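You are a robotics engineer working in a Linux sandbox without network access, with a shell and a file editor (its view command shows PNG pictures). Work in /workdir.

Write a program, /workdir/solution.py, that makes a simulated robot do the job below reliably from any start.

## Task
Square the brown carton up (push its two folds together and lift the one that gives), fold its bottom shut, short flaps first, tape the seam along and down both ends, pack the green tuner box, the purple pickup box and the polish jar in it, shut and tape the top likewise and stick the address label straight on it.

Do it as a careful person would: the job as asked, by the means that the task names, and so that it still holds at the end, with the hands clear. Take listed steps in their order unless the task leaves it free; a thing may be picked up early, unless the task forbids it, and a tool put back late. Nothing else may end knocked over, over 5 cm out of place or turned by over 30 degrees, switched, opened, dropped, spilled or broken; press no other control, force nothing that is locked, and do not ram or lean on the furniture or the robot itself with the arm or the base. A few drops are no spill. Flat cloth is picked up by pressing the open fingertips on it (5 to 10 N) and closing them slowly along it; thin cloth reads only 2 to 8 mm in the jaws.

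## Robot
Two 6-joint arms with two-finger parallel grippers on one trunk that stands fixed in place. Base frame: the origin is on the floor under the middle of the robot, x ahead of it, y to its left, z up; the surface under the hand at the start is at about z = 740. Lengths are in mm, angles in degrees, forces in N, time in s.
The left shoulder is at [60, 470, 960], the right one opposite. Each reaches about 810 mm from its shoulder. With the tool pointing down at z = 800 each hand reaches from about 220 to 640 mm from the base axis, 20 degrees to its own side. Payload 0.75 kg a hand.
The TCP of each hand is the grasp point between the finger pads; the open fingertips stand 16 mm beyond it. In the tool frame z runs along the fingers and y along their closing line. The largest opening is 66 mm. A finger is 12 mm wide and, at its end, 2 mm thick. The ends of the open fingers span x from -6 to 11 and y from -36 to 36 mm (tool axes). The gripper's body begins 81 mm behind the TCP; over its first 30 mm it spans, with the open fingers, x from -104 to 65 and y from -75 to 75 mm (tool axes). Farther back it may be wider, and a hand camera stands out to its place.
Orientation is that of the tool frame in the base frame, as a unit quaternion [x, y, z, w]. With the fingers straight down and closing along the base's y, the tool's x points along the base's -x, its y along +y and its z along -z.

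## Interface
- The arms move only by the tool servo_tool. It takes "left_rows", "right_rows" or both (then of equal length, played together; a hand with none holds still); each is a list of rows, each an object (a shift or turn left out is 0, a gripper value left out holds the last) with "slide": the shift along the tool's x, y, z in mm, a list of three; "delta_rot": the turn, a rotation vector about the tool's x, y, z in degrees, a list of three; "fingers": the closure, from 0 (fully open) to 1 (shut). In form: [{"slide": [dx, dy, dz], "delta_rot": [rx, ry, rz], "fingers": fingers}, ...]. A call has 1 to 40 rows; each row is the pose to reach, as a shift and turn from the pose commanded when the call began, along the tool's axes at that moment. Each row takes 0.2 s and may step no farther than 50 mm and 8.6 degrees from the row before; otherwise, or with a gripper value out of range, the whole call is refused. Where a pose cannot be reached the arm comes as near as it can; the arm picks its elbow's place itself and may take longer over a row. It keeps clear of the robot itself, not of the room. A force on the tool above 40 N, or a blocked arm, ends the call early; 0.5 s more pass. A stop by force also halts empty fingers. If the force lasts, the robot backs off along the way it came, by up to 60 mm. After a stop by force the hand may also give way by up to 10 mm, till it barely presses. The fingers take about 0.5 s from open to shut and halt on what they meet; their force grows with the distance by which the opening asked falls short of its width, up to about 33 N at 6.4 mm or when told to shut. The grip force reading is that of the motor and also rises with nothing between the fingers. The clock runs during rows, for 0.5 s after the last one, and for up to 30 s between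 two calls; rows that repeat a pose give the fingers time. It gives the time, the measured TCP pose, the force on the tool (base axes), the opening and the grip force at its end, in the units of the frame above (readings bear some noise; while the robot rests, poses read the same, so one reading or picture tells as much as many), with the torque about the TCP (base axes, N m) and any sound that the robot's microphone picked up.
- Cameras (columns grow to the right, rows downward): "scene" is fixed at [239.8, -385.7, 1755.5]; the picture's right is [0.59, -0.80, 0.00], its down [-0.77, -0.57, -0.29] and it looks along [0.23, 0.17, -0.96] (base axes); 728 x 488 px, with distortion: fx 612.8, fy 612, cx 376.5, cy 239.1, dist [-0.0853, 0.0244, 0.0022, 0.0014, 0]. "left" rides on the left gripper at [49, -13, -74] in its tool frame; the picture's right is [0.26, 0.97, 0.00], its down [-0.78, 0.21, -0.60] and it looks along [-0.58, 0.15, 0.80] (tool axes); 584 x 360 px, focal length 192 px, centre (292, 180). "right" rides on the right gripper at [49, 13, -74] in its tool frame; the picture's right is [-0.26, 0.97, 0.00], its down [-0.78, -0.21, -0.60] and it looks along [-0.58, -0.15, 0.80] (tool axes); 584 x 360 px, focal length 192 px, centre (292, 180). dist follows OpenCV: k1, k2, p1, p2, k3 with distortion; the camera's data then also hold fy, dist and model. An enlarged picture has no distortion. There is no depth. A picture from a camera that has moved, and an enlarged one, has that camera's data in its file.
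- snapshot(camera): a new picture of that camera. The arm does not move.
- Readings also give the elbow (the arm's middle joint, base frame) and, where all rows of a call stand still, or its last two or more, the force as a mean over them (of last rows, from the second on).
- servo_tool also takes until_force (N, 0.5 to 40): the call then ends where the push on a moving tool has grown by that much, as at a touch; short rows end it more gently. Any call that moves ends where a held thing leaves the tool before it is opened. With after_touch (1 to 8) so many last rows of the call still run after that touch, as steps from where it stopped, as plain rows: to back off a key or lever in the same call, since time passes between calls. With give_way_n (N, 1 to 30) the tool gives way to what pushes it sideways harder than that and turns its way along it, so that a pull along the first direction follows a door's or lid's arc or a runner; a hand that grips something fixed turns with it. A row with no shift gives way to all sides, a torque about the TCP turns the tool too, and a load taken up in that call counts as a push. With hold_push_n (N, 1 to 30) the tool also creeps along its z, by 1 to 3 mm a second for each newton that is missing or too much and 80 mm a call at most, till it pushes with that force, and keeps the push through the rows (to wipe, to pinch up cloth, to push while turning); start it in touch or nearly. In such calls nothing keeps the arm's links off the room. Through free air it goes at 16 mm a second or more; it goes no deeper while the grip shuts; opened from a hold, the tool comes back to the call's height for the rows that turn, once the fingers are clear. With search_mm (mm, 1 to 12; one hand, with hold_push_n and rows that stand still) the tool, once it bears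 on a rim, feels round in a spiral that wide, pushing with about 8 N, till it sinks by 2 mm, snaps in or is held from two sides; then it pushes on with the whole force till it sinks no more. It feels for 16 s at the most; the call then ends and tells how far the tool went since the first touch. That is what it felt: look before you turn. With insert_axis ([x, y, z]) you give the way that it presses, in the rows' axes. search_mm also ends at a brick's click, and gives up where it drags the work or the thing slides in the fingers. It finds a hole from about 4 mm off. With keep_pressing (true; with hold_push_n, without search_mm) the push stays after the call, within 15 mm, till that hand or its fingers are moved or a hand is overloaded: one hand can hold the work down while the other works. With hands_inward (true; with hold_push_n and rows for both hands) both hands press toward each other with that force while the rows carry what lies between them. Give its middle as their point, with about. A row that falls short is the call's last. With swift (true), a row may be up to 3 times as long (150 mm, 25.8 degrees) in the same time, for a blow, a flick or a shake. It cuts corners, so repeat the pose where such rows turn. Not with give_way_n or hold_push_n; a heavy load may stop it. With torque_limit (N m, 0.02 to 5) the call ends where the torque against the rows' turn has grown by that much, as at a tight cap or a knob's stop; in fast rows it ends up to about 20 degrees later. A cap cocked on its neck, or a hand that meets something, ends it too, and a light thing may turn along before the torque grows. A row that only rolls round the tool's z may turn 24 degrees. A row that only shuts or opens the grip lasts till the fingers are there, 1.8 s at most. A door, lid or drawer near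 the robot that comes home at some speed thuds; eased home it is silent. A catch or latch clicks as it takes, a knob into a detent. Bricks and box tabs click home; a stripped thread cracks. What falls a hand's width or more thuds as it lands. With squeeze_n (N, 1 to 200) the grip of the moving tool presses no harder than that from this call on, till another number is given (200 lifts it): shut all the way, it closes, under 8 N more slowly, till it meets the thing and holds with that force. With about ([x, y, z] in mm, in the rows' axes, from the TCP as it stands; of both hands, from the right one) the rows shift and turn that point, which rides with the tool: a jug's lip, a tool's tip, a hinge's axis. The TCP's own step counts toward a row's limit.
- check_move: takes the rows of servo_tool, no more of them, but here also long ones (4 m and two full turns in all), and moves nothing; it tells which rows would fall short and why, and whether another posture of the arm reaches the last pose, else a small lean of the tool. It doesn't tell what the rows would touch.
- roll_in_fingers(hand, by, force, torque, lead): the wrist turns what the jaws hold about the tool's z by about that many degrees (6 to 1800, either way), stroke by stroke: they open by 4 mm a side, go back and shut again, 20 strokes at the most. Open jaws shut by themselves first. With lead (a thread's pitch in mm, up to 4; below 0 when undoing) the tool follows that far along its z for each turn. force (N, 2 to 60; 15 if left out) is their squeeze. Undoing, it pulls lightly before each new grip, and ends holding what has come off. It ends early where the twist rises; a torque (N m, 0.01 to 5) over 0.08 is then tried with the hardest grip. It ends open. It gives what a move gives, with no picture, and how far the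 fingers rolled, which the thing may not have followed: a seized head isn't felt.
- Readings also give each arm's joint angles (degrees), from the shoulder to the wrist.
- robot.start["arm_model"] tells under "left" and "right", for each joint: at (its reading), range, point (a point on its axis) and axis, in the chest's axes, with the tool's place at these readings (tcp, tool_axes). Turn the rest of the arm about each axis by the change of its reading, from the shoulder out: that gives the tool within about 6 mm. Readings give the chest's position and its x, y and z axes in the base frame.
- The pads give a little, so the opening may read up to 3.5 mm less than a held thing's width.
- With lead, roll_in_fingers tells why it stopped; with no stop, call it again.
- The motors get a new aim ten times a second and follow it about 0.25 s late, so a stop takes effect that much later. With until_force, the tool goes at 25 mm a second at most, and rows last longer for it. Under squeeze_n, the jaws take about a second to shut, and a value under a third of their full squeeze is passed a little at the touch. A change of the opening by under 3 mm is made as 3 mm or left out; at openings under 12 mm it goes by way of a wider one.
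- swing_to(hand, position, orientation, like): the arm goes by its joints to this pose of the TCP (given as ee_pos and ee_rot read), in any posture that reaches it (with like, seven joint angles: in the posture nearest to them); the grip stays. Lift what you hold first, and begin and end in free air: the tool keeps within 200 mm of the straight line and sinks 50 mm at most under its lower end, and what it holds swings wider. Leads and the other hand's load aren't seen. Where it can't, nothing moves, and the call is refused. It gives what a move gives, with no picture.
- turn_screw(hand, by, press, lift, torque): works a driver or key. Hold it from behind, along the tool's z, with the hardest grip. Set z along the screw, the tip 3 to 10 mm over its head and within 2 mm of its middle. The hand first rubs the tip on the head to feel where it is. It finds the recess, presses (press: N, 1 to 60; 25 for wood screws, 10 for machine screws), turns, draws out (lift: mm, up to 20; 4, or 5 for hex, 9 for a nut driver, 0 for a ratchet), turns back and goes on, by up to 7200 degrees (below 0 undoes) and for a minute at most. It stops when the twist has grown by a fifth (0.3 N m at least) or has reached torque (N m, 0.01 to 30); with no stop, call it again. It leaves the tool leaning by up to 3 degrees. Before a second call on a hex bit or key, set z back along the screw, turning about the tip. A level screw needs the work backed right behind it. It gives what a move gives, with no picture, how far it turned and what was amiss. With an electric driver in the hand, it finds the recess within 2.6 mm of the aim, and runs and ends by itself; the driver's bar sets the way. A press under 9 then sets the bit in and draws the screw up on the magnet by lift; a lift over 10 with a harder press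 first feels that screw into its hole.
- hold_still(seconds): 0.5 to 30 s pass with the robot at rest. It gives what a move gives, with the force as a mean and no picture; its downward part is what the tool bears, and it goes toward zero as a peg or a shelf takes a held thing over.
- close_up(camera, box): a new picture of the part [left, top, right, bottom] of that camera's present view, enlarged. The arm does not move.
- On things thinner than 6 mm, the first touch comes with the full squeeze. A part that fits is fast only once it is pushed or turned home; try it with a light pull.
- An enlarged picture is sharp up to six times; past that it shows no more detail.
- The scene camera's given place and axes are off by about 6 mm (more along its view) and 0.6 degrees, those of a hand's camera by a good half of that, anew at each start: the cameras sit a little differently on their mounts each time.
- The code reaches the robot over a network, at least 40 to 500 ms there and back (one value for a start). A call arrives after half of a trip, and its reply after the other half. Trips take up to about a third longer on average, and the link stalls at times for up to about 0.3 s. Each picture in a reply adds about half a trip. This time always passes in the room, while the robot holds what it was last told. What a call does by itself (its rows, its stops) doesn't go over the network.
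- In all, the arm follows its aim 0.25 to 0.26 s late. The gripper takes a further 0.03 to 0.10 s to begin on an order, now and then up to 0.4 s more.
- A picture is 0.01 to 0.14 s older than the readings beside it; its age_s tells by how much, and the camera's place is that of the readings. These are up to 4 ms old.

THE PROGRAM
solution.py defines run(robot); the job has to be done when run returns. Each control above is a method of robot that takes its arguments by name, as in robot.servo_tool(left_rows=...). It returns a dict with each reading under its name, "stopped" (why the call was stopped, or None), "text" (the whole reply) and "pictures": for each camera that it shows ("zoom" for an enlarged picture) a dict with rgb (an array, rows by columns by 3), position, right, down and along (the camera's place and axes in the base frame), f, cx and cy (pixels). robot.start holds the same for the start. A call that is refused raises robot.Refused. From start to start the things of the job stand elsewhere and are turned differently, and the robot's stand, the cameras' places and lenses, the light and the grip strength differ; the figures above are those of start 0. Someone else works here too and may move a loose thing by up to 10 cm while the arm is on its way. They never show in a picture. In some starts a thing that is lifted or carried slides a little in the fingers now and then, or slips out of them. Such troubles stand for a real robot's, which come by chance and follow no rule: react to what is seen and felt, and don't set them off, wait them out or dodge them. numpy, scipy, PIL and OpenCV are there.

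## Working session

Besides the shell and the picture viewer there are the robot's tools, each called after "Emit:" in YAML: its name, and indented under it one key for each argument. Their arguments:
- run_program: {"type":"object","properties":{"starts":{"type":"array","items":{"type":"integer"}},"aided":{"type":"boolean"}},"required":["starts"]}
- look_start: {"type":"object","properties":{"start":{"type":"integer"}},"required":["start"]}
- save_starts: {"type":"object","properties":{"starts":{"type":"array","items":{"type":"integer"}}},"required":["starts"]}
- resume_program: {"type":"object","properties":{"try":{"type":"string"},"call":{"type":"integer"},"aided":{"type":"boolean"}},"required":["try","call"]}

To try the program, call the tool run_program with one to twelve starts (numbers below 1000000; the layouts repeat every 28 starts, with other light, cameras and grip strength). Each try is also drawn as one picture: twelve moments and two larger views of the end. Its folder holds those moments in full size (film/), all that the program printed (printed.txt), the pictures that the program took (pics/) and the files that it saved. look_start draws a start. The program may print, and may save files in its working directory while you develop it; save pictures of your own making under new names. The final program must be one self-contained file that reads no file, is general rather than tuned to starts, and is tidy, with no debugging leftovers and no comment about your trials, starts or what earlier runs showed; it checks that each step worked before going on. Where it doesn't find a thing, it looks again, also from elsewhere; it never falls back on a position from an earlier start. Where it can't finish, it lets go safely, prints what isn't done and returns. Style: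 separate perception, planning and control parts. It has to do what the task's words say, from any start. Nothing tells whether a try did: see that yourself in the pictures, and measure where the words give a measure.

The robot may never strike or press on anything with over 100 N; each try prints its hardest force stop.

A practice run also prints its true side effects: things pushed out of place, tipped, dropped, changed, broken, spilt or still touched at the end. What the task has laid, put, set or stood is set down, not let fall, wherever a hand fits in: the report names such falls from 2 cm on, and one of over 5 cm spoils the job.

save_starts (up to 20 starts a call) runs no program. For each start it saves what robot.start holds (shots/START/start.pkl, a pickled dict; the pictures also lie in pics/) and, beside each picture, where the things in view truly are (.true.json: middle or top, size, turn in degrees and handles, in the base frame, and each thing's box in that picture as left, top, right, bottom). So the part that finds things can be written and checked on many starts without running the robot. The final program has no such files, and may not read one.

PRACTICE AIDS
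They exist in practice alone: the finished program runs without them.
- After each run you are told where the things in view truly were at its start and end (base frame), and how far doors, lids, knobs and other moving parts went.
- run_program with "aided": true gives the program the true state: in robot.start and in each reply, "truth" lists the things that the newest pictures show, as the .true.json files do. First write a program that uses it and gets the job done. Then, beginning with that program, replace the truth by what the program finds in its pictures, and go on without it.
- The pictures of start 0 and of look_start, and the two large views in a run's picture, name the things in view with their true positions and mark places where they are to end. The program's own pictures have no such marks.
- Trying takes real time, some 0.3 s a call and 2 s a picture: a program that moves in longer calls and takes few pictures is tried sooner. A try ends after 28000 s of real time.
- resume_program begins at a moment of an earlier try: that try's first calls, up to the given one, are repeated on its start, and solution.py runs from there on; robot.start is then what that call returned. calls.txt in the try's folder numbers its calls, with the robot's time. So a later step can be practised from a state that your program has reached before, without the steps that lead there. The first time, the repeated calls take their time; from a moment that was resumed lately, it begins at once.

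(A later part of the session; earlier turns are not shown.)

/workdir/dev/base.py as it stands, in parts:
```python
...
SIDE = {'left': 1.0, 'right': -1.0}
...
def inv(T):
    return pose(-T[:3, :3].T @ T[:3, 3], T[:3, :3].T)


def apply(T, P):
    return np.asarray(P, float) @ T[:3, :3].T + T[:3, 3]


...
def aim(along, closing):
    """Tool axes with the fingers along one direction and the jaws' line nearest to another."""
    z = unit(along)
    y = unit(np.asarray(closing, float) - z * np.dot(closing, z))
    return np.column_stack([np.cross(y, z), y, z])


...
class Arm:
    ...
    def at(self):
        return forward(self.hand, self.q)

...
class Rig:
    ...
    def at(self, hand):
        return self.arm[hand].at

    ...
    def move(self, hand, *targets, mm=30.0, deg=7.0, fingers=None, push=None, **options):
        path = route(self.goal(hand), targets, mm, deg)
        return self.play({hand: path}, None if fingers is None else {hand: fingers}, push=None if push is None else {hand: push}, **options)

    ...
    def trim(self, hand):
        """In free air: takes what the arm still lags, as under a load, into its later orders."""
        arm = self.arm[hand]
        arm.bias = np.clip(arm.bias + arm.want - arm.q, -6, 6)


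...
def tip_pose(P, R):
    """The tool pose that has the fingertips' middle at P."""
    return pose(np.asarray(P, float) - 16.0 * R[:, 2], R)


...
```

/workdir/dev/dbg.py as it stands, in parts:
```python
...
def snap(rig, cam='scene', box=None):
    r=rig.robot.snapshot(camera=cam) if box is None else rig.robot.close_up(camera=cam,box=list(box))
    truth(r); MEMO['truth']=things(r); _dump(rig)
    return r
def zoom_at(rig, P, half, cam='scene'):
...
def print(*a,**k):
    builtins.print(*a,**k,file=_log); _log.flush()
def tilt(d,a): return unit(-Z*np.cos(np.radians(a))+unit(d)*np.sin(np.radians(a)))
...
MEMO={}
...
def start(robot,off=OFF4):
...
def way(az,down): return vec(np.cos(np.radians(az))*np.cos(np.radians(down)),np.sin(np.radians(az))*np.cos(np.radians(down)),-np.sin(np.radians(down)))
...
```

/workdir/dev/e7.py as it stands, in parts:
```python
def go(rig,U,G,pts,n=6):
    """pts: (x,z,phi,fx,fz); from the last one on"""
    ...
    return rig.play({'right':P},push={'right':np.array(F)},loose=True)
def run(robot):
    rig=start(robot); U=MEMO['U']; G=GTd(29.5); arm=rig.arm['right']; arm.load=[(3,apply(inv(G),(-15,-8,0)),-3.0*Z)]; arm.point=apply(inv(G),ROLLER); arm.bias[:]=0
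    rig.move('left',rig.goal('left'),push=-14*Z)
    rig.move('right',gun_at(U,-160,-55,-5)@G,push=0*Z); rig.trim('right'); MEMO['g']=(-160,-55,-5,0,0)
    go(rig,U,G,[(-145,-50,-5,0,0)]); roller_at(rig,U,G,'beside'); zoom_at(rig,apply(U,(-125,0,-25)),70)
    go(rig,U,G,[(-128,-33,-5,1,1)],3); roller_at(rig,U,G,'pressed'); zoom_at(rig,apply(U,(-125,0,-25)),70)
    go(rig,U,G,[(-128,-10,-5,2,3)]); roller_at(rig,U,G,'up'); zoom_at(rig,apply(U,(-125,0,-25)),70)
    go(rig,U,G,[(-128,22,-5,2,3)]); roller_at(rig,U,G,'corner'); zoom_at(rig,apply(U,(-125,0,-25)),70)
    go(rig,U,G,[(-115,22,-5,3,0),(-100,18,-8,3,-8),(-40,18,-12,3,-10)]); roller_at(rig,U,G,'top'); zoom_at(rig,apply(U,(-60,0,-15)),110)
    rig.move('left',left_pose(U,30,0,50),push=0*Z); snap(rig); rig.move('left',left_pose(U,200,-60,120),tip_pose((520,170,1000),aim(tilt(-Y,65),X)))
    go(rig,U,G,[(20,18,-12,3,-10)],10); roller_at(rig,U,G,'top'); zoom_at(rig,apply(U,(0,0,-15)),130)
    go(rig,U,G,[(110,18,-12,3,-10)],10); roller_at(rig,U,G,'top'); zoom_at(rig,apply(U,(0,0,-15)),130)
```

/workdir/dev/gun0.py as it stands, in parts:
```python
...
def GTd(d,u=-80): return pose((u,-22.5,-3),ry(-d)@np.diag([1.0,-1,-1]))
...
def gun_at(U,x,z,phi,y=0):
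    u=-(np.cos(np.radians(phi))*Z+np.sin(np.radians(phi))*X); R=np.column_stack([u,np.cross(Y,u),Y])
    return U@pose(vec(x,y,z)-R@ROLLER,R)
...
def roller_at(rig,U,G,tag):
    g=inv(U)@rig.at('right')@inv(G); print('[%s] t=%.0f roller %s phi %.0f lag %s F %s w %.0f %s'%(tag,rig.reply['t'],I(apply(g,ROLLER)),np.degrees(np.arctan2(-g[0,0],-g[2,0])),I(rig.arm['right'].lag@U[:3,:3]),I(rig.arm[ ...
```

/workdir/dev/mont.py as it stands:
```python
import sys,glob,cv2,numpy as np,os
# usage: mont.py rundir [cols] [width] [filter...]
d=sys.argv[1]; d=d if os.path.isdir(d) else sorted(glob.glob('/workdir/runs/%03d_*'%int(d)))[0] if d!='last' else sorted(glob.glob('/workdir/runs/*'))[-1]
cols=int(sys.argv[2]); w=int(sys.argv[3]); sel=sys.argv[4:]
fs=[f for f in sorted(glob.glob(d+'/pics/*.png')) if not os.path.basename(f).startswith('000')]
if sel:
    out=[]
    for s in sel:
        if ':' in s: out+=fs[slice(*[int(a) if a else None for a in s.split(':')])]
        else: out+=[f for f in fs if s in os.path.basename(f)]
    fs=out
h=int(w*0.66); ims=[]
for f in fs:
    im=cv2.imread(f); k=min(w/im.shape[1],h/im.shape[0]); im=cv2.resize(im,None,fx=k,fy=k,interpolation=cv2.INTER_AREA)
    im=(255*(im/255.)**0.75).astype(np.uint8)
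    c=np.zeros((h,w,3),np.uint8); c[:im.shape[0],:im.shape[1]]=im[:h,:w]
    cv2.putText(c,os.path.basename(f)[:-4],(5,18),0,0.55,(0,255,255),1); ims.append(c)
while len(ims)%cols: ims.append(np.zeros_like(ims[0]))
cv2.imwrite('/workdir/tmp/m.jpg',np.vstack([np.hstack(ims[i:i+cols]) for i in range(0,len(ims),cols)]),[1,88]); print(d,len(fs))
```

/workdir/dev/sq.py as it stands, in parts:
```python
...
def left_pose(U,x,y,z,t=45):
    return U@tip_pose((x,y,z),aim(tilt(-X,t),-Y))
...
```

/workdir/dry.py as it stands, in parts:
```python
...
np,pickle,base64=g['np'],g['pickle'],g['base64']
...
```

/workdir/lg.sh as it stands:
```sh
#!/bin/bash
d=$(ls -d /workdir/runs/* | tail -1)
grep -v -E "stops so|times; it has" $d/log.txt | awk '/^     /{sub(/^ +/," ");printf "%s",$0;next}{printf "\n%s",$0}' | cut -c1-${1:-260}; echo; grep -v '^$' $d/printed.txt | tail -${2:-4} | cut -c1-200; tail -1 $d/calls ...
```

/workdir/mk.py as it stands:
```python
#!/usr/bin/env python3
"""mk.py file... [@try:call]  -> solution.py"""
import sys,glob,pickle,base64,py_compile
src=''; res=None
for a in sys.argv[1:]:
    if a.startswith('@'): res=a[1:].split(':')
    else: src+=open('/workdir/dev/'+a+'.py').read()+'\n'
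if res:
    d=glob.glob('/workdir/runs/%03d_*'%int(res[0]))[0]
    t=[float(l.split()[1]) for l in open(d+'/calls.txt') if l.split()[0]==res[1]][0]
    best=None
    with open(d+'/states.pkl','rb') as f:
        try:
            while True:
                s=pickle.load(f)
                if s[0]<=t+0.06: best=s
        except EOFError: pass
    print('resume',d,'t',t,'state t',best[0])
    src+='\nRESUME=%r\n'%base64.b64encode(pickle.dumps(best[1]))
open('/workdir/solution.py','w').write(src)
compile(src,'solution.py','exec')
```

View /workdir/tmp/m.jpg

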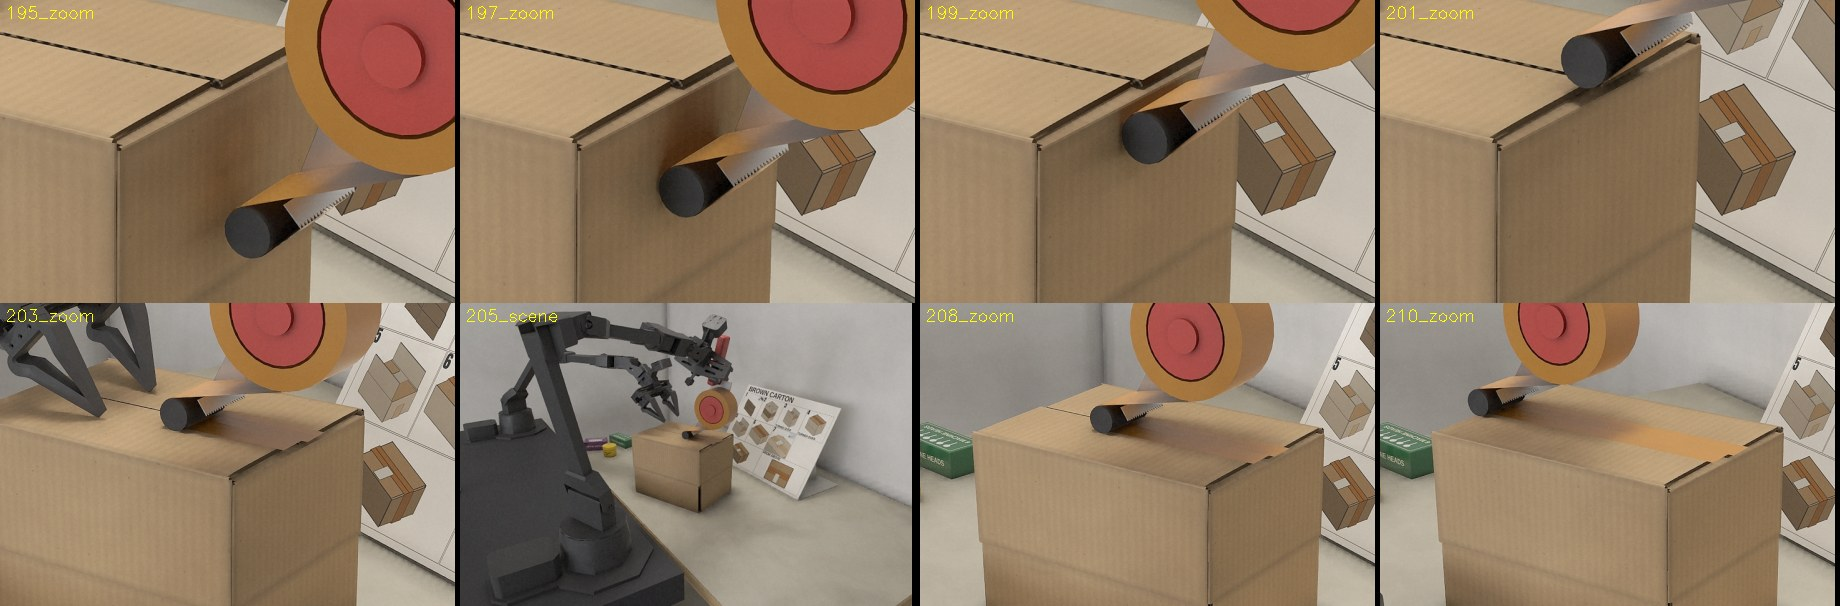

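```bash
cd /workdir; python3 - <<'E'
s=open('dev/e7.py').read(); s=s[:s.index("    rig.move('right',gun_at(U,-160,-55")]
s+='''    rig.move('right',gun_at(U,-160,-60,-25)@G,push=0*Z); rig.trim('right'); MEMO['g']=(-160,-60,-25,0,0)
    Zm=lambda t:(roller_at(rig,U,G,t),zoom_at(rig,apply(U,(-125,0,-25)),60))
    go(rig,U,G,[(-140,-60,-25,0,0),(-133,-52,-25,0,0),(-131,-28,-25,5,2)],3); Zm('pressed')
    go(rig,U,G,[(-131,-14,-25,5,3)]); Zm('up')
    go(rig,U,G,[(-131,0,-25,5,3)]); Zm('up')
    go(rig,U,G,[(-131,14,-22,4,4)]); Zm('up')
    go(rig,U,G,[(-131,26,-15,3,4)]); Zm('corner')
    go(rig,U,G,[(-115,26,-10,3,0),(-100,20,-10,3,-8)]); Zm('over')
    go(rig,U,G,[(-40,18,-12,3,-10)]); Zm('top')
    rig.move('left',left_pose(U,30,0,50),push=0*Z); rig.move('left',left_pose(U,200,-60,120),tip_pose((520,170,1000),aim(tilt(-Y,65),X)))
    go(rig,U,G,[(110,18,-12,3,-10)],10); roller_at(rig,U,G,'top'); zoom_at(rig,apply(U,(0,0,-15)),130)
'''
open('dev/e7.py','w').write(s)
E
./mk.py base geo dbg sq gun0 e7 @42:145; ./dry.py
```

```text
resume /workdir/runs/042_start4 t 247.0 state t 247.0
dry ok
```

Emit:
resume_program:
  try: "042_start4"
  call: 145
  aided: true

```text
start 4: the program ran to its end; ended at 276 s after 21 calls; force stops 0; side effects: pc gun is still touched; picture: runs/047_start4/film.png
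truly, at the start (base frame, mm): brown carton middle [445.0, -115.0, 742.0], turned -90.0 degrees; green tuner box middle [444.0, 108.0, 757.0], turned 102.0 degrees; brown carton inside top [400.0, -115.0, 828.0], turned -90.0 degrees; purple pickup box middle [332.0, 126.0, 759.0], turned 155.0 degrees; polish jar middle [353.0, 249.0, 761.0], turned -56.0 degrees; address label middle [516.0, 125.0, 815.0], turned -90.0 degrees; label feeder middle [576.0, 125.0, 777.0], turned -90.0 degrees; brown carton left bottom flap middle [355.0, -80.0, 749.0], turned to 0.0 degrees (shut 90.0, open 0.0); brown carton front bottom flap middle [351.0, -115.0, 742.0], turned to 0.0 degrees (shut 90.0, open 0.0); brown carton back bottom flap middle [351.0, -285.0, 752.0], turned to 0.0 degrees (shut 90.0, open 0.0); brown carton left wall middle [445.0, -80.0, 749.0], turned to 2.0 degrees (shut 90.0, open 0.0); brown carton back wall middle [445.0, -285.0, 752.0], turned to 178.0 degrees (shut 90.0, open 0.0); brown carton right bottom flap middle [355.0, -320.0, 745.0], turned to -0.0 degrees (shut 90.0, open 0.0); brown carton right wall middle [445.0, -320.0, 745.0], turned to 2.0 degrees (shut 90.0, open 0.0); brown carton left top flap middle [535.0, -80.0, 749.0], turned to 0.0 degrees (shut 90.0, open 0.0); brown carton front top flap middle [539.0, -115.0, 742.0], turned to 0.0 degrees (shut 90.0, open 0.0)
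truly, at the end (base frame, mm): brown carton middle [353.0, -192.0, 882.0], turned -67.0 degrees; green tuner box middle [441.0, 341.0, 757.0], turned 103.0 degrees; brown carton inside top [432.0, -156.0, 926.0], turned -67.0 degrees; purple pickup box middle [333.0, 351.0, 759.0], turned 156.0 degrees; polish jar middle [353.0, 249.0, 761.0], turned -56.0 degrees; red tape gun middle [420.0, -138.0, 1056.0], turned 116.0 degrees; brown carton front bottom flap middle [392.0, -173.0, 932.0], turned to 90.2 degrees (shut 90.0, open 0.0); brown carton back bottom flap middle [474.0, -143.0, 932.0], turned to 90.2 degrees (shut 90.0, open 0.0); brown carton left bottom flap middle [401.0, -86.0, 925.0], turned to 90.0 degrees (shut 90.0, open 0.0); brown carton right bottom flap middle [465.0, -230.0, 933.0], turned to 90.0 degrees (shut 90.0, open 0.0); brown carton back wall middle [514.0, -128.0, 882.0], turned to 91.8 degrees (shut 90.0, open 0.0); brown carton right wall middle [482.0, -272.0, 888.0], turned to 88.2 degrees (shut 90.0, open 0.0); brown carton front top flap middle [355.0, -196.0, 788.0], turned to 0.6 degrees (shut 90.0, open 0.0); brown carton left top flap middle [387.0, -52.0, 786.0], turned to 0.0 degrees (shut 90.0, open 0.0); brown carton right top flap middle [483.0, -276.0, 798.0], turned to -0.0 degrees (shut 90.0, open 0.0)
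truly, parts that move: brown carton left bottom flap turns from 90 (shut) to 0 (open) degrees: 0 at the start, 0 to 90 on the way, 90 at the end; brown carton front bottom flap turns from 90 (shut) to 0 (open) degrees: 0 at the start, 0 to 90.2 on the way, 90.2 at the end; brown carton back bottom flap turns from 90 (shut) to 0 (open) degrees: 0 at the start, 0 to 90.2 on the way, 90.2 at the end; brown carton left wall turns from 90 (shut) to 0 (open) degrees: 2 at the start, 2 to 2 on the way, 2 at the end; brown carton back wall turns from 90 (shut) to 0 (open) degrees: 178 at the start, 91.8 to 178 on the way, 91.8 at the end; brown carton right bottom flap turns from 90 (shut) to 0 (open) degrees: -0 at the start, -0 to 90 on the way, 90 at the end; brown carton right wall turns from 90 (shut) to 0 (open) degrees: 2 at the start, 2 to 88.2 on the way, 88.2 at the end; brown carton left top flap turns from 90 (shut) to 0 (open) degrees: 0 at the start, 0 to 0 on the way, 0 at the end
```

```bash
cd /workdir; ./lg.sh 130; python3 dev/mont.py last 4 460 1:9
```

```text
[pressed] t=254 roller -127,2,-32 phi -26 lag -3,-1,5 F -6,-1,-14 w 22  heard: rip ~ C 356,-200,876 y-67.0 t90; gun 532,-387,993 y
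[up] t=256 roller -126,2,-16 phi -26 lag -3,0,4 F -5,-1,-14 w 22  heard: rip ~ C 356,-200,876 y-67.0 t90; gun 533,-387,1008 y113.0
[up] t=258 roller -125,1,-3 phi -26 lag -4,1,5 F -5,-1,-13 w 22  heard: rip ~ C 356,-200,876 y-67.0 t90; gun 534,-385,1021 y112.0 
[up] t=259 roller -120,-1,19 phi -25 lag -4,1,0 F -5,0,-11 w 22  ~ C 356,-200,876 y-67.0 t90; gun 531,-378,1045 y112.0 t90; wall 8
[corner] t=261 roller -113,0,30 phi -19 lag -7,2,2 F -3,-3,-11 w 22  ~ C 356,-200,876 y-67.0 t90; gun 524,-362,1068 y111.0 t90; wa
[over] t=263 roller -84,6,20 phi -13 lag -5,-3,5 F -5,-10,9 w 22  heard: rip ~ C 356,-200,876 y-67.0 t90; gun 503,-325,1065 y112.0
[top] t=266 roller -28,8,18 phi -15 lag -3,-5,4 F -5,-10,11 w 22  heard: rip, rip ~ C 356,-200,876 y-67.0 t90; gun 480,-276,1061 y
[top] t=275 roller 121,10,14 phi -15 lag -1,-4,9 F -6,6,3 w 22  heard: rip, rip, rip ~ C 353,-192,882 y-67.0 t90; gun 420,-138,105

166 275.3 s close_up
/workdir/runs/047_start4 8
```

View /workdir/tmp/m.jpg

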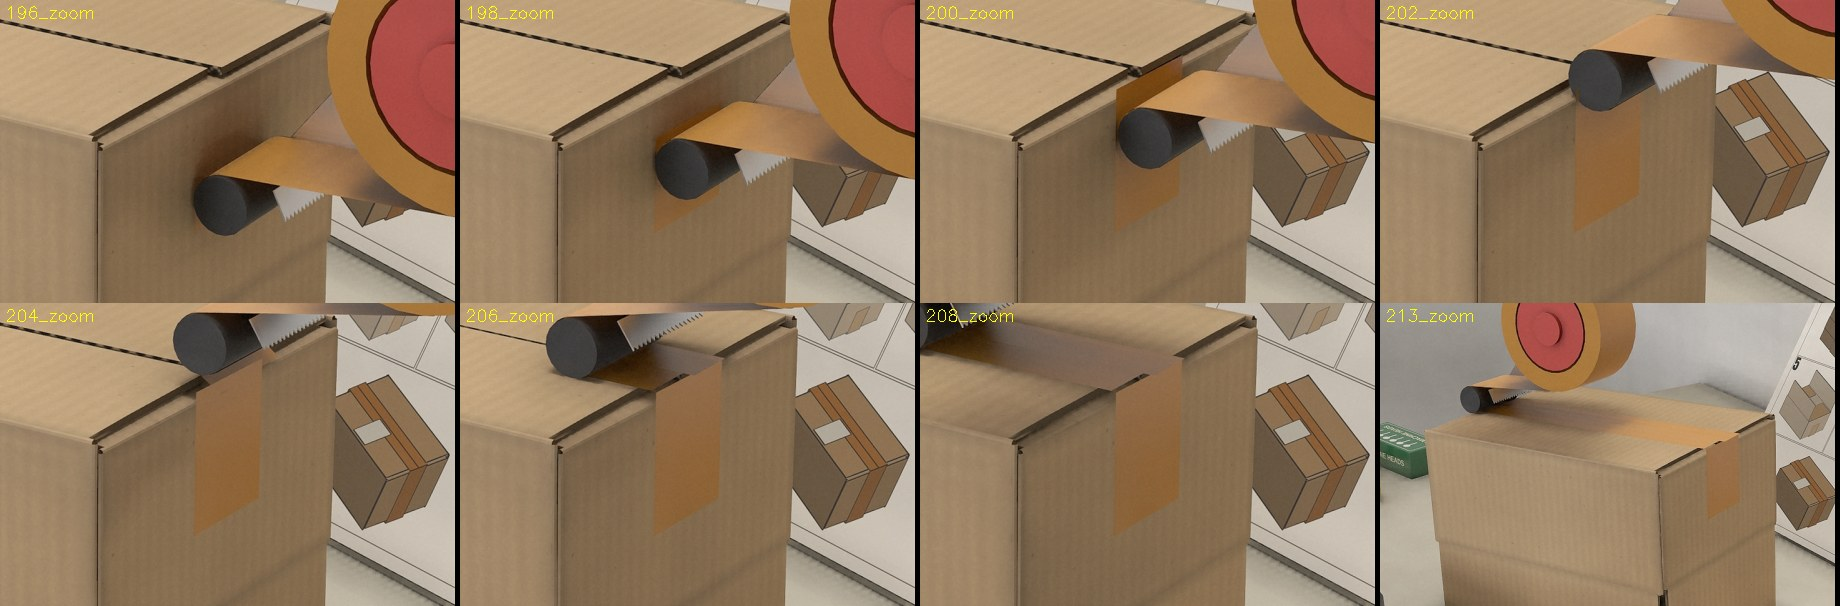

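```bash
cd /workdir; cat dev/lay.py | head -20; python3 - <<'E'
import json,glob,pickle,numpy as np
for s in range(28):
    T={}
    for f in glob.glob('shots/%d/pics/*.true.json'%s):
        for t in json.load(open(f))['things']: T[t['name']]=t
    g=lambda n: ('%4d,%4d,%4d'%(*T[n]['centre'][:2],T[n]['yaw']) if n in T else ' '*14)
    p=pickle.load(open('shots/%d/start.pkl'%s,'rb'))['pictures']['scene']
    print('%2d C%s G%s F%s L%s gr%s pu%s j%s cam %s'%(s,g('brown carton'),g('red tape gun'),g('label feeder'),g('leaflet'),g('green tuner box')[:9],g('purple pickup box')[:9],g('polish jar')[:9],','.join('%d'%v for v in p['position'])))
E
```

```text
import json,numpy as np,glob
def T(s):
    o={}
    for f in sorted(glob.glob(f'/workdir/shots/{s}/pics/*.true.json')):
        for t in json.load(open(f))['things']: o.setdefault(t['name'],t)
    if 'brown carton' not in o:
        t=o['brown carton back wall']; ax=np.array(t['axis']); yaw=np.degrees(np.arctan2(-ax[1],-ax[0]))
        o['brown carton']={'centre':np.array(t['centre'])+170*np.array([ax[1],-ax[0],0]),'yaw':yaw-90}
    return o
if __name__=='__main__':
  for s in range(28):
    o=T(s); c=o['brown carton']; a=np.radians(c['yaw']+90); R=np.array([[np.cos(a),np.sin(a)],[-np.sin(a),np.cos(a)]])
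    def rel(n):
        if n not in o: return '       -        '
        p=R@(np.array(o[n]['centre'][:2])-c['centre'][:2]); return '%4d %4d %4d |'%(p[0],p[1],(o[n]['yaw']-c['yaw']-90+180)%360-180)
    print('%2d %4d %4d %4d ||'%(s,*c['centre'][:2],c['yaw']+90),*[rel(n) for n in('red tape gun','label feeder','green tuner box','purple pickup box','polish jar')])
 0 C 441,-182, -95 G               F 623,  56,-117 L               gr 456,  71 pu 313,  33 j 379, 247 cam 239,-385,1755
 1 C 399,-238, -98 G 504,-610,  -5 F 625,  30, -71 L               gr 456,  12 pu 336, 195 j 333,  73 cam 242,-116,1787
 2 C 445,-165, -90 G               F 576,  75, -90 L               gr 472,  33 pu 332, 174 j 329, 263 cam 105,-396,2073
 3 C               G               F               L               gr 468, 282 pu 445,   6 j 442, 155 cam 13,-871,1152
 4 C 445,-115, -90 G               F 576, 125, -90 L               gr 444, 108 pu 332, 126 j 353, 249 cam -105,-1088,1286
 5 C 491, -70, -85 G               F 661, 224,-111 L               gr 544, 180 pu 436, 155 j 483, 323 cam 264,-187,1735
 6 C               G               F 602,  68, -85 L               gr 362,  56 pu 480, 245 j 350, 220 cam 93,-143,2118
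 7 C               G               F 670, 118,-114 L               gr 477, 205 pu 381,  73 j 502,  91 cam 339,-105,1778
 8 C               G               F               L               gr 472, 218 pu 409,  39 j 367, 316 cam 161,-121,2131
 9 C               G               F 576,  75, -90 L               gr 419, 119 pu 321, 153 j 367, 254 cam 255,-332,1735
10 C 427,-159, -72 G               F               L               gr 531,  81 pu 401, 140 j 440, 247 cam 122,-1207,1266
11 C 445, -15, -90 G               F 576, 225, -90 L               gr 423, 272 pu 306, 156 j 314, 400 cam 247,171,1778
12 C 415,-204, -97 G               F 510,  95, -57 L               gr 304, 134 pu 341,  10 j 473, 264 cam 336,616,1449
13 C 494, -43, -85 G               F 592, 186,-116 L               gr 425, 165 pu 307, 127 j 347, 282 cam -139,509,1226
14 C 474, -68, -85 G               F               L               gr 414, 294 pu 332, 134 j 414, 152 cam 85,-1159,1189
15 C 414,-246, -96 G               F 586,  45, -75 L 716,-349,-100 gr 419, 111 pu 357,   2 j 462, 228 cam 242,-14,1811
16 C               G               F 616, 122, -81 L               gr 417, 122 pu 308, 157 j 442, 275 cam 32,4,2138
17 C 484,-185, -91 G               F               L               gr 493,  34 pu 368,  47 j 376, 154 cam 20,-778,1215
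18 C 384,-204, -89 G               F 451,   5,-101 L 698,-178, -90 gr 342, 198 pu 303,  -5 j 432, 168 cam -188,518,1246
19 C 318,-164, -70 G               F 467,  68, -73 L 698,-129,-102 gr 387, 226 pu 331,  44 j 281, 309 cam 72,8,1770
20 C               G               F               L               gr 429,  22 pu 557, 158 j 395, 188 cam 155,-1028,1068
21 C 484,-165, -70 G               F 641, 128, -75 L               gr 520, 271 pu 496, 108 j 405, 271 cam 164,-901,1096
22 C               G               F               L               gr 454, 132 pu 413,  21 j 437, 255 cam 168,-1,2103
23 C 435,-151, -84 G               F               L 766,-179, -86 gr 439, 233 pu 309, 180 j 425,  61 cam -145,522,1216
24 C 363,-106, -86 G               F 604, 182, -96 L               gr 395, 141 pu 437, 284 j 292, 254 cam 13,-1201,1185
25 C               G               F               L               gr 443,  90 pu 315, 140 j 330, 276 cam 57,-820,1092
26 C 505,-252,-103 G               F 637,  11, -87 L               gr 521,  -6 pu 413,  16 j 426, 180 cam -121,443,1096
27 C 479, -93, -74 G               F 531, 192,-103 L               gr 395, 132 pu 302, 194 j 410, 317 cam 273,772,1241
```

```bash
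cd /workdir; tail -7 runs/047_start4/calls.txt; python3 - <<'E'
s=open('dev/e7.py').read(); s=s[:s.index("def run")]
s+='''def run(robot):
    rig=start(robot); U=MEMO['U']; G=GTd(29.5); MEMO['g']=(-40,18,-12,3,-10)
    Zm=lambda t:(roller_at(rig,U,G,t),snap(rig,'left',(150,40,434,215)))
    S=lambda x:U@tip_pose((x,0,-55),aim(tilt(-X,65),-Y))
    rig.move('left',left_pose(U,30,0,50),push=0*Z); rig.move('left',left_pose(U,170,0,40),S(150),S(127))
    go(rig,U,G,[(110,18,-12,3,-10)],10); roller_at(rig,U,G,'top'); zoom_at(rig,apply(U,(0,0,-15)),130)
    go(rig,U,G,[(123,18,-5,3,-8),(131,16,10,1,-6)],4); roller_at(rig,U,G,'corner'); zoom_at(rig,apply(U,(0,0,-15)),130)
    rig.move('left',S(200),tip_pose((400,230,830),aim(tilt(way(-95,0),78),-X)))
    Zm('free')
    go(rig,U,G,[(135,10,35,-1,-4),(136,0,58,-1,-3)],4); Zm('round')
    go(rig,U,G,[(136,-25,58,-1,-3)],4); Zm('down')
    go(rig,U,G,[(136,-55,58,-1,-3)],4); Zm('down')
    for x,z,phi in ((138,-58,48),(146,-62,38),(156,-66,28),(175,-70,28)):
        go(rig,U,G,[(x,z,phi,0,-3)],4); Zm('cut')
'''
open('dev/e7.py','w').write(s)
E
```

```text
160 263.5 s close_up
161 266.3 s servo_tool
162 266.5 s close_up
163 267.8 s servo_tool
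164 271.3 s servo_tool
165 275.1 s servo_tool
166 275.3 s close_up
```

```bash
cd /workdir; python3 - <<'E'
s=open('dev/e7.py').read()
s=s.replace("tip_pose((400,230,830),aim(tilt(way(-95,0),78),-X)))","tip_pose((480,120,900),aim(tilt(way(-110,0),95),-X)))")
s=s.replace("snap(rig,'left',(150,40,434,215))","look(rig,'left',apply(U,(135,0,-15)),80)")
open('dev/e7.py','w').write(s)
open('dev/dbg.py','a').write('''
def look(rig,hand,P,half):
    """zoom of a hand camera on a point"""
    s=SIDE[hand]; d=apply(inv(rig.at(hand)),P)-(49,-13*s,-74)
    z=d@(-.58,.15*s,.8); u=292+192*(d@(.26*s,.97,0))/z; v=180+192*(d@(-.78,.21*s,-.6))/z; h=max(30,half*192/z)
    u=np.clip(u,1.62*h,584-1.62*h); v=np.clip(v,h,360-h)
    return snap(rig,hand,[int(u-1.62*h),int(v-h),int(u+1.62*h),int(v+h)])
''')
E
./mk.py base geo dbg sq gun0 e7 @47:162; ./dry.py
```

```text
resume /workdir/runs/047_start4 t 266.5 state t 266.3
dry ok
```

Emit:
resume_program:
  try: "047_start4"
  call: 162
  aided: true

```text
start 4: the program ran to its end; ended at 300 s after 23 calls; force stops 4, the hardest at 40 N; side effects: pc gun is still touched; picture: runs/048_start4/film.png
truly, at the start (base frame, mm): brown carton middle [445.0, -115.0, 742.0], turned -90.0 degrees; green tuner box middle [444.0, 108.0, 757.0], turned 102.0 degrees; brown carton inside top [400.0, -115.0, 828.0], turned -90.0 degrees; purple pickup box middle [332.0, 126.0, 759.0], turned 155.0 degrees; polish jar middle [353.0, 249.0, 761.0], turned -56.0 degrees; address label middle [516.0, 125.0, 815.0], turned -90.0 degrees; label feeder middle [576.0, 125.0, 777.0], turned -90.0 degrees; brown carton left bottom flap middle [355.0, -80.0, 749.0], turned to 0.0 degrees (shut 90.0, open 0.0); brown carton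 front bottom flap middle [351.0, -115.0, 742.0], turned to 0.0 degrees (shut 90.0, open 0.0); brown carton back bottom flap middle [351.0, -285.0, 752.0], turned to 0.0 degrees (shut 90.0, open 0.0); brown carton left wall middle [445.0, -80.0, 749.0], turned to 2.0 degrees (shut 90.0, open 0.0); brown carton back wall middle [445.0, -285.0, 752.0], turned to 178.0 degrees (shut 90.0, open 0.0); brown carton right bottom flap middle [355.0, -320.0, 745.0], turned to -0.0 degrees (shut 90.0, open 0.0); brown carton right wall middle [445.0, -320.0, 745.0], turned to 2.0 degrees (shut 90.0, open 0.0); brown carton left top flap middle [535.0, -80.0, 749.0], turned to 0.0 degrees (shut 90.0, open 0.0); brown carton front top flap middle [539.0, -115.0, 742.0], turned to 0.0 degrees (shut 90.0, open 0.0)
truly, at the end (base frame, mm): brown carton middle [368.0, -231.0, 876.0], turned -65.0 degrees; green tuner box middle [441.0, 341.0, 757.0], turned 103.0 degrees; brown carton inside top [447.0, -195.0, 921.0], turned -65.0 degrees; purple pickup box middle [333.0, 351.0, 759.0], turned 156.0 degrees; polish jar middle [353.0, 249.0, 761.0], turned -56.0 degrees; address label middle [516.0, 125.0, 815.0], turned -90.0 degrees; red tape gun middle [355.0, -1.0, 886.0], turned -76.0 degrees; brown carton left wall middle [398.0, -86.0, 876.0], turned to 88.2 degrees (shut 90.0, open 0.0); label feeder middle [576.0, 125.0, 777.0], turned -90.0 degrees; brown carton left top flap middle [398.0, -87.0, 787.0], turned to 0.3 degrees (shut 90.0, open 0.0); brown carton left bottom flap middle [415.0, -126.0, 923.0], turned to 90.0 degrees (shut 90.0, open 0.0); brown carton front bottom flap middle [408.0, -213.0, 927.0], turned to 90.2 degrees (shut 90.0, open 0.0); brown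 carton back bottom flap middle [489.0, -182.0, 927.0], turned to 90.2 degrees (shut 90.0, open 0.0); brown carton back wall middle [528.0, -164.0, 876.0], turned to 91.8 degrees (shut 90.0, open 0.0); brown carton front top flap middle [369.0, -231.0, 783.0], turned to 0.4 degrees (shut 90.0, open 0.0); brown carton back top flap middle [528.0, -164.0, 783.0], turned to 0.6 degrees (shut 90.0, open 0.0)
truly, parts that move: brown carton left bottom flap turns from 90 (shut) to 0 (open) degrees: 0 at the start, 0 to 90 on the way, 90 at the end; brown carton front bottom flap turns from 90 (shut) to 0 (open) degrees: 0 at the start, 0 to 90.2 on the way, 90.2 at the end; brown carton back bottom flap turns from 90 (shut) to 0 (open) degrees: 0 at the start, 0 to 90.2 on the way, 90.2 at the end; brown carton left wall turns from 90 (shut) to 0 (open) degrees: 2 at the start, 2 to 88.2 on the way, 88.2 at the end; brown carton back wall turns from 90 (shut) to 0 (open) degrees: 178 at the start, 91.8 to 178 on the way, 91.8 at the end; brown carton right bottom flap turns from 90 (shut) to 0 (open) degrees: -0 at the start, -0 to 90 on the way, 90 at the end; brown carton right wall turns from 90 (shut) to 0 (open) degrees: 2 at the start, 2 to 88.2 on the way, 88.2 at the end; brown carton left top flap turns from 90 (shut) to 0 (open) degrees: 0 at the start, 0 to 0.3 on the way, 0.3 at the end
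```

```bash
cd /workdir; ./lg.sh 150; python3 dev/mont.py last 4 460 1:13
```

```text
[top] t=275 roller 116,13,3 phi -13 lag -2,-4,18 F -4,5,-2 w 22  heard: rip, rip, rip, snap ~ C 361,-213,876 y-67.0 t90; gun 420,-140,1047 y119.0 t88;
[corner] t=278 roller 136,17,-4 phi 8 lag 0,-6,20 F -11,11,-10 w 22  ~ C 362,-214,876 y-67.0 t90; gun 391,-76,1064 y-82.0 t88; wall 88; Blrfb 90,90,90
[free] t=284 roller 137,16,-3 phi 9 lag -1,-5,19 F -7,6,-7 w 22  ~ C 362,-214,876 y-67.0 t90; gun 391,-75,1065 y-80.0 t89; wall 88; Blrfb 90,90,90,90
[round] t=288 roller 139,11,-21 phi 55 lag 4,-1,14 F -25,15,-8 w 22  ~ C 362,-214,876 y-67.0 t90; gun 349,35,1026 y-68.0 t88; wall 88; Blrfb 90,90,90,
[down] t=291 roller 138,12,-44 phi 55 lag 4,-2,13 F 6,-2,1 w 22  ~ C 362,-214,876 y-67.0 t90; gun 349,35,1002 y-68.0 t88; wall 88; Blrfb 90,90,90,90
[down] t=293 roller 139,12,-73 phi 55 lag 4,-3,12 F 4,-3,1 w 22  ~ C 362,-214,876 y-67.0 t90; gun 349,34,974 y-68.0 t88; wall 88; Blrfb 90,90,90,90
[cut] t=295 roller 134,19,-112 phi 53 lag 0,0,0 F -15,10,-4 w 22 stopped in row 3 (right hand): the force on the tool passed its limit at 40 N (the re
[cut] t=296 roller 131,21,-134 phi 51 lag 0,0,0 F -15,10,-4 w 22 stopped in row 3 (right hand): the force on the tool passed its limit at 40 N (the re
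[cut] t=298 roller 128,28,-161 phi 49 lag 0,0,0 F -13,7,-4 w 22 stopped in row 3 (right hand): the force on the tool passed its limit at 40 N (the rea
[cut] t=300 roller 125,31,-174 phi 46 lag 0,0,0 F -10,7,-1 w 22 stopped in row 3 (right hand): the force on the tool passed its limit at 40 N (the rea

185 300.0 s close_up
/workdir/runs/048_start4 11
```

View /workdir/tmp/m.jpg

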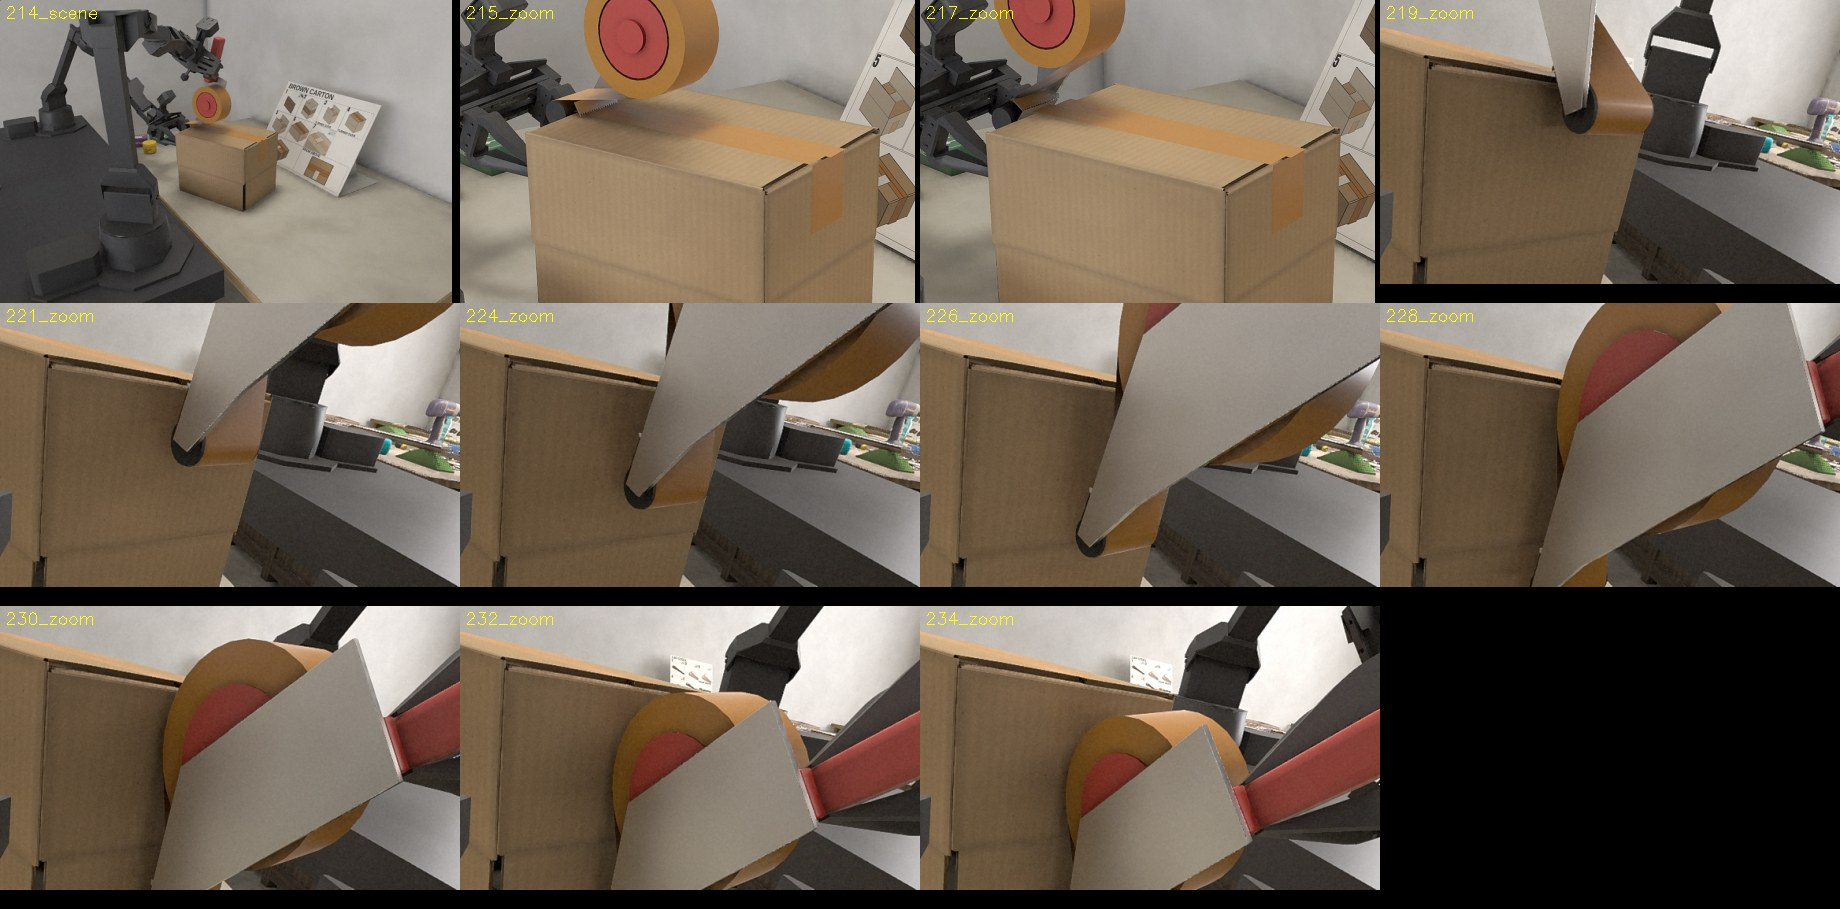

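```bash
cd /workdir; python3 - <<'E'
import cv2,numpy as np
ims=[cv2.resize(cv2.imread('shots/%d/pics/000_scene.png'%s),(327,219),interpolation=cv2.INTER_AREA) for s in range(28)]+[np.zeros((219,327,3),np.uint8)]*2
for s,i in enumerate(ims[:28]): cv2.putText(i,str(s),(4,16),0,.6,(0,255,255),1)
cv2.imwrite('tmp/m.jpg',np.vstack([np.hstack(ims[i:i+6]) for i in range(0,30,6)]),[1,90])
E
```

```text
(no output)
```

View /workdir/tmp/m.jpg

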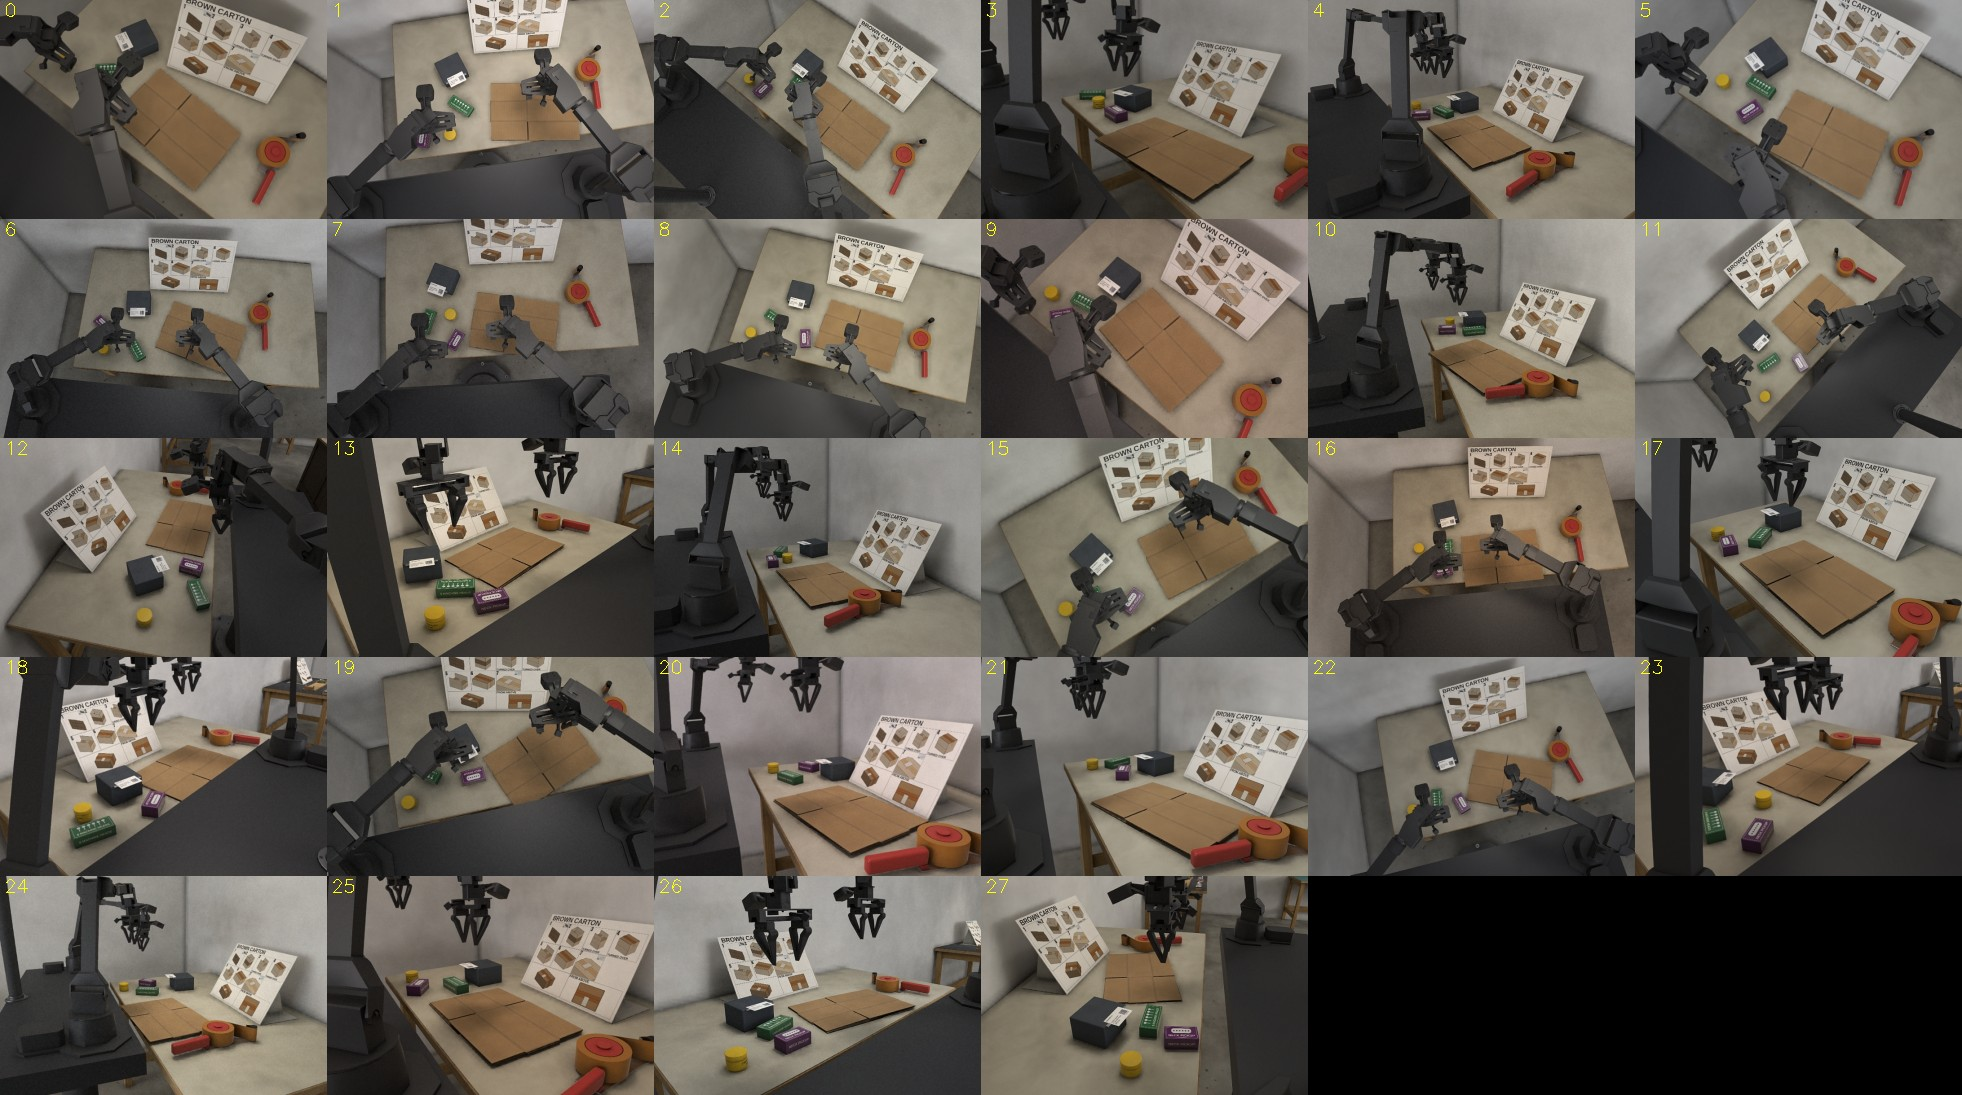

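```bash
cd /workdir; python3 - <<'E'
import cv2,numpy as np,json,pickle,glob
np.set_printoptions(precision=2,suppress=True,linewidth=200)
from collections import defaultdict
S=defaultdict(list)
def chroma(rgb):
    L=np.log(rgb.astype(np.float32)+6); return np.dstack([L[...,0]-L[...,1],L[...,2]-L[...,1],L[...,1]])
for s in range(28):
    d=pickle.load(open('shots/%d/start.pkl'%s,'rb'))
    if s==0: print({k:(v if k!='rgb' else v.shape) for k,v in d['pictures']['left'].items()}); print(d['pictures']['scene'].keys())
    p=d['pictures']['scene']; C=chroma(p['rgb'])
    T={t['name']:t for t in json.load(open('shots/%d/pics/000_scene.true.json'%s))['things']}
    def px(P):
        v=np.array(P,float)-p['position']; z=v@p['along']; x,y=v@p['right']/z,v@p['down']/z; r=x*x+y*y; k=1+p['dist'][0]*r+p['dist'][1]*r*r
        return int(p['cy']+p['f']*y*k),int(p['cx']+p['f']*x*k)
    def col(P,n=2):
        i,j=px(P)
        if not(n<=i<C.shape[0]-n and n<=j<C.shape[1]-n): return None
        return np.median(C[i-n:i+n+1,j-n:j+n+1].reshape(-1,3),axis=0)
    c=[col((x,y,740)) for x in range(380,640,20) for y in range(-700,450,30)]; c=np.array([v for v in c if v is not None]); c=c[c[:,2]>np.percentile(c[:,2],35)]; t=np.median(c,axis=0); S['table'].append(t)
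    for n,dz in (('brown carton back wall',2),('green tuner box',5),('purple pickup box',5),('polish jar',20),('label feeder',37),('address label',0)):
        if n in T:
            v=col(np.array(T[n]['centre'])+(0,0,dz))
            if v is not None: S[n].append(v-t)
    if 'red tape gun' in T:
        g=T['red tape gun']; a=np.radians(g['yaw']); u=np.array([np.cos(a),np.sin(a),0]); S['handle'].append(col(g['centre']-90*u+(0,0,18)+14*np.array([u[1],-u[0],0]))-t)
for n,v in S.items(): v=np.array(v); print(n,len(v),np.percentile(v,[10,50,90],axis=0).T.ravel())
ims=[cv2.imread('shots/%d/pics/000_%s.png'%(s,h)) for s in (0,9,15,20) for h in ('left','right')]
cv2.imwrite('tmp/m.jpg',np.vstack([np.hstack(ims[i:i+2]) for i in (0,2,4)]),[1,90])
E
```

```text
{'position': array([ 288.6,   94.4, 1059.8]), 'right': array([-0.26,  0.97,  0.01]), 'down': array([0.78, 0.2 , 0.59]), 'along': array([ 0.57,  0.16, -0.8 ]), 'f': 191.8, 'cx': 292.0, 'cy': 180.0, 'age_s': 0.049, 'rgb': (360, 584, 3)}
dict_keys(['position', 'right', 'down', 'along', 'f', 'cx', 'cy', 'fy', 'dist', 'model', 'age_s', 'rgb'])
table 28 [ 0.04  0.06  0.19 -0.24 -0.14 -0.11  4.69  4.82  5.01]
brown carton back wall 28 [ 0.    0.17  0.18 -0.22 -0.2   0.01 -0.31 -0.14 -0.02]
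green tuner box 28 [-0.56 -0.34 -0.08 -0.24 -0.1   0.11 -0.74 -0.38 -0.1 ]
purple pickup box 28 [-0.04  0.03  0.3   0.11  0.27  0.46 -0.93 -0.28  0.44]
polish jar 28 [-0.02  0.13  0.15 -1.13 -0.89  0.08 -0.18  0.07  0.22]
label feeder 19 [-0.23 -0.1  -0.08  0.16  0.18  0.28 -0.75 -0.66 -0.57]
address label 28 [-0.18 -0.04 -0.03  0.09  0.1   0.22 -0.35  0.41  0.54]
handle 1 [ 0.94  0.94  0.94  0.02  0.02  0.02 -0.8  -0.8  -0.8 ]
```

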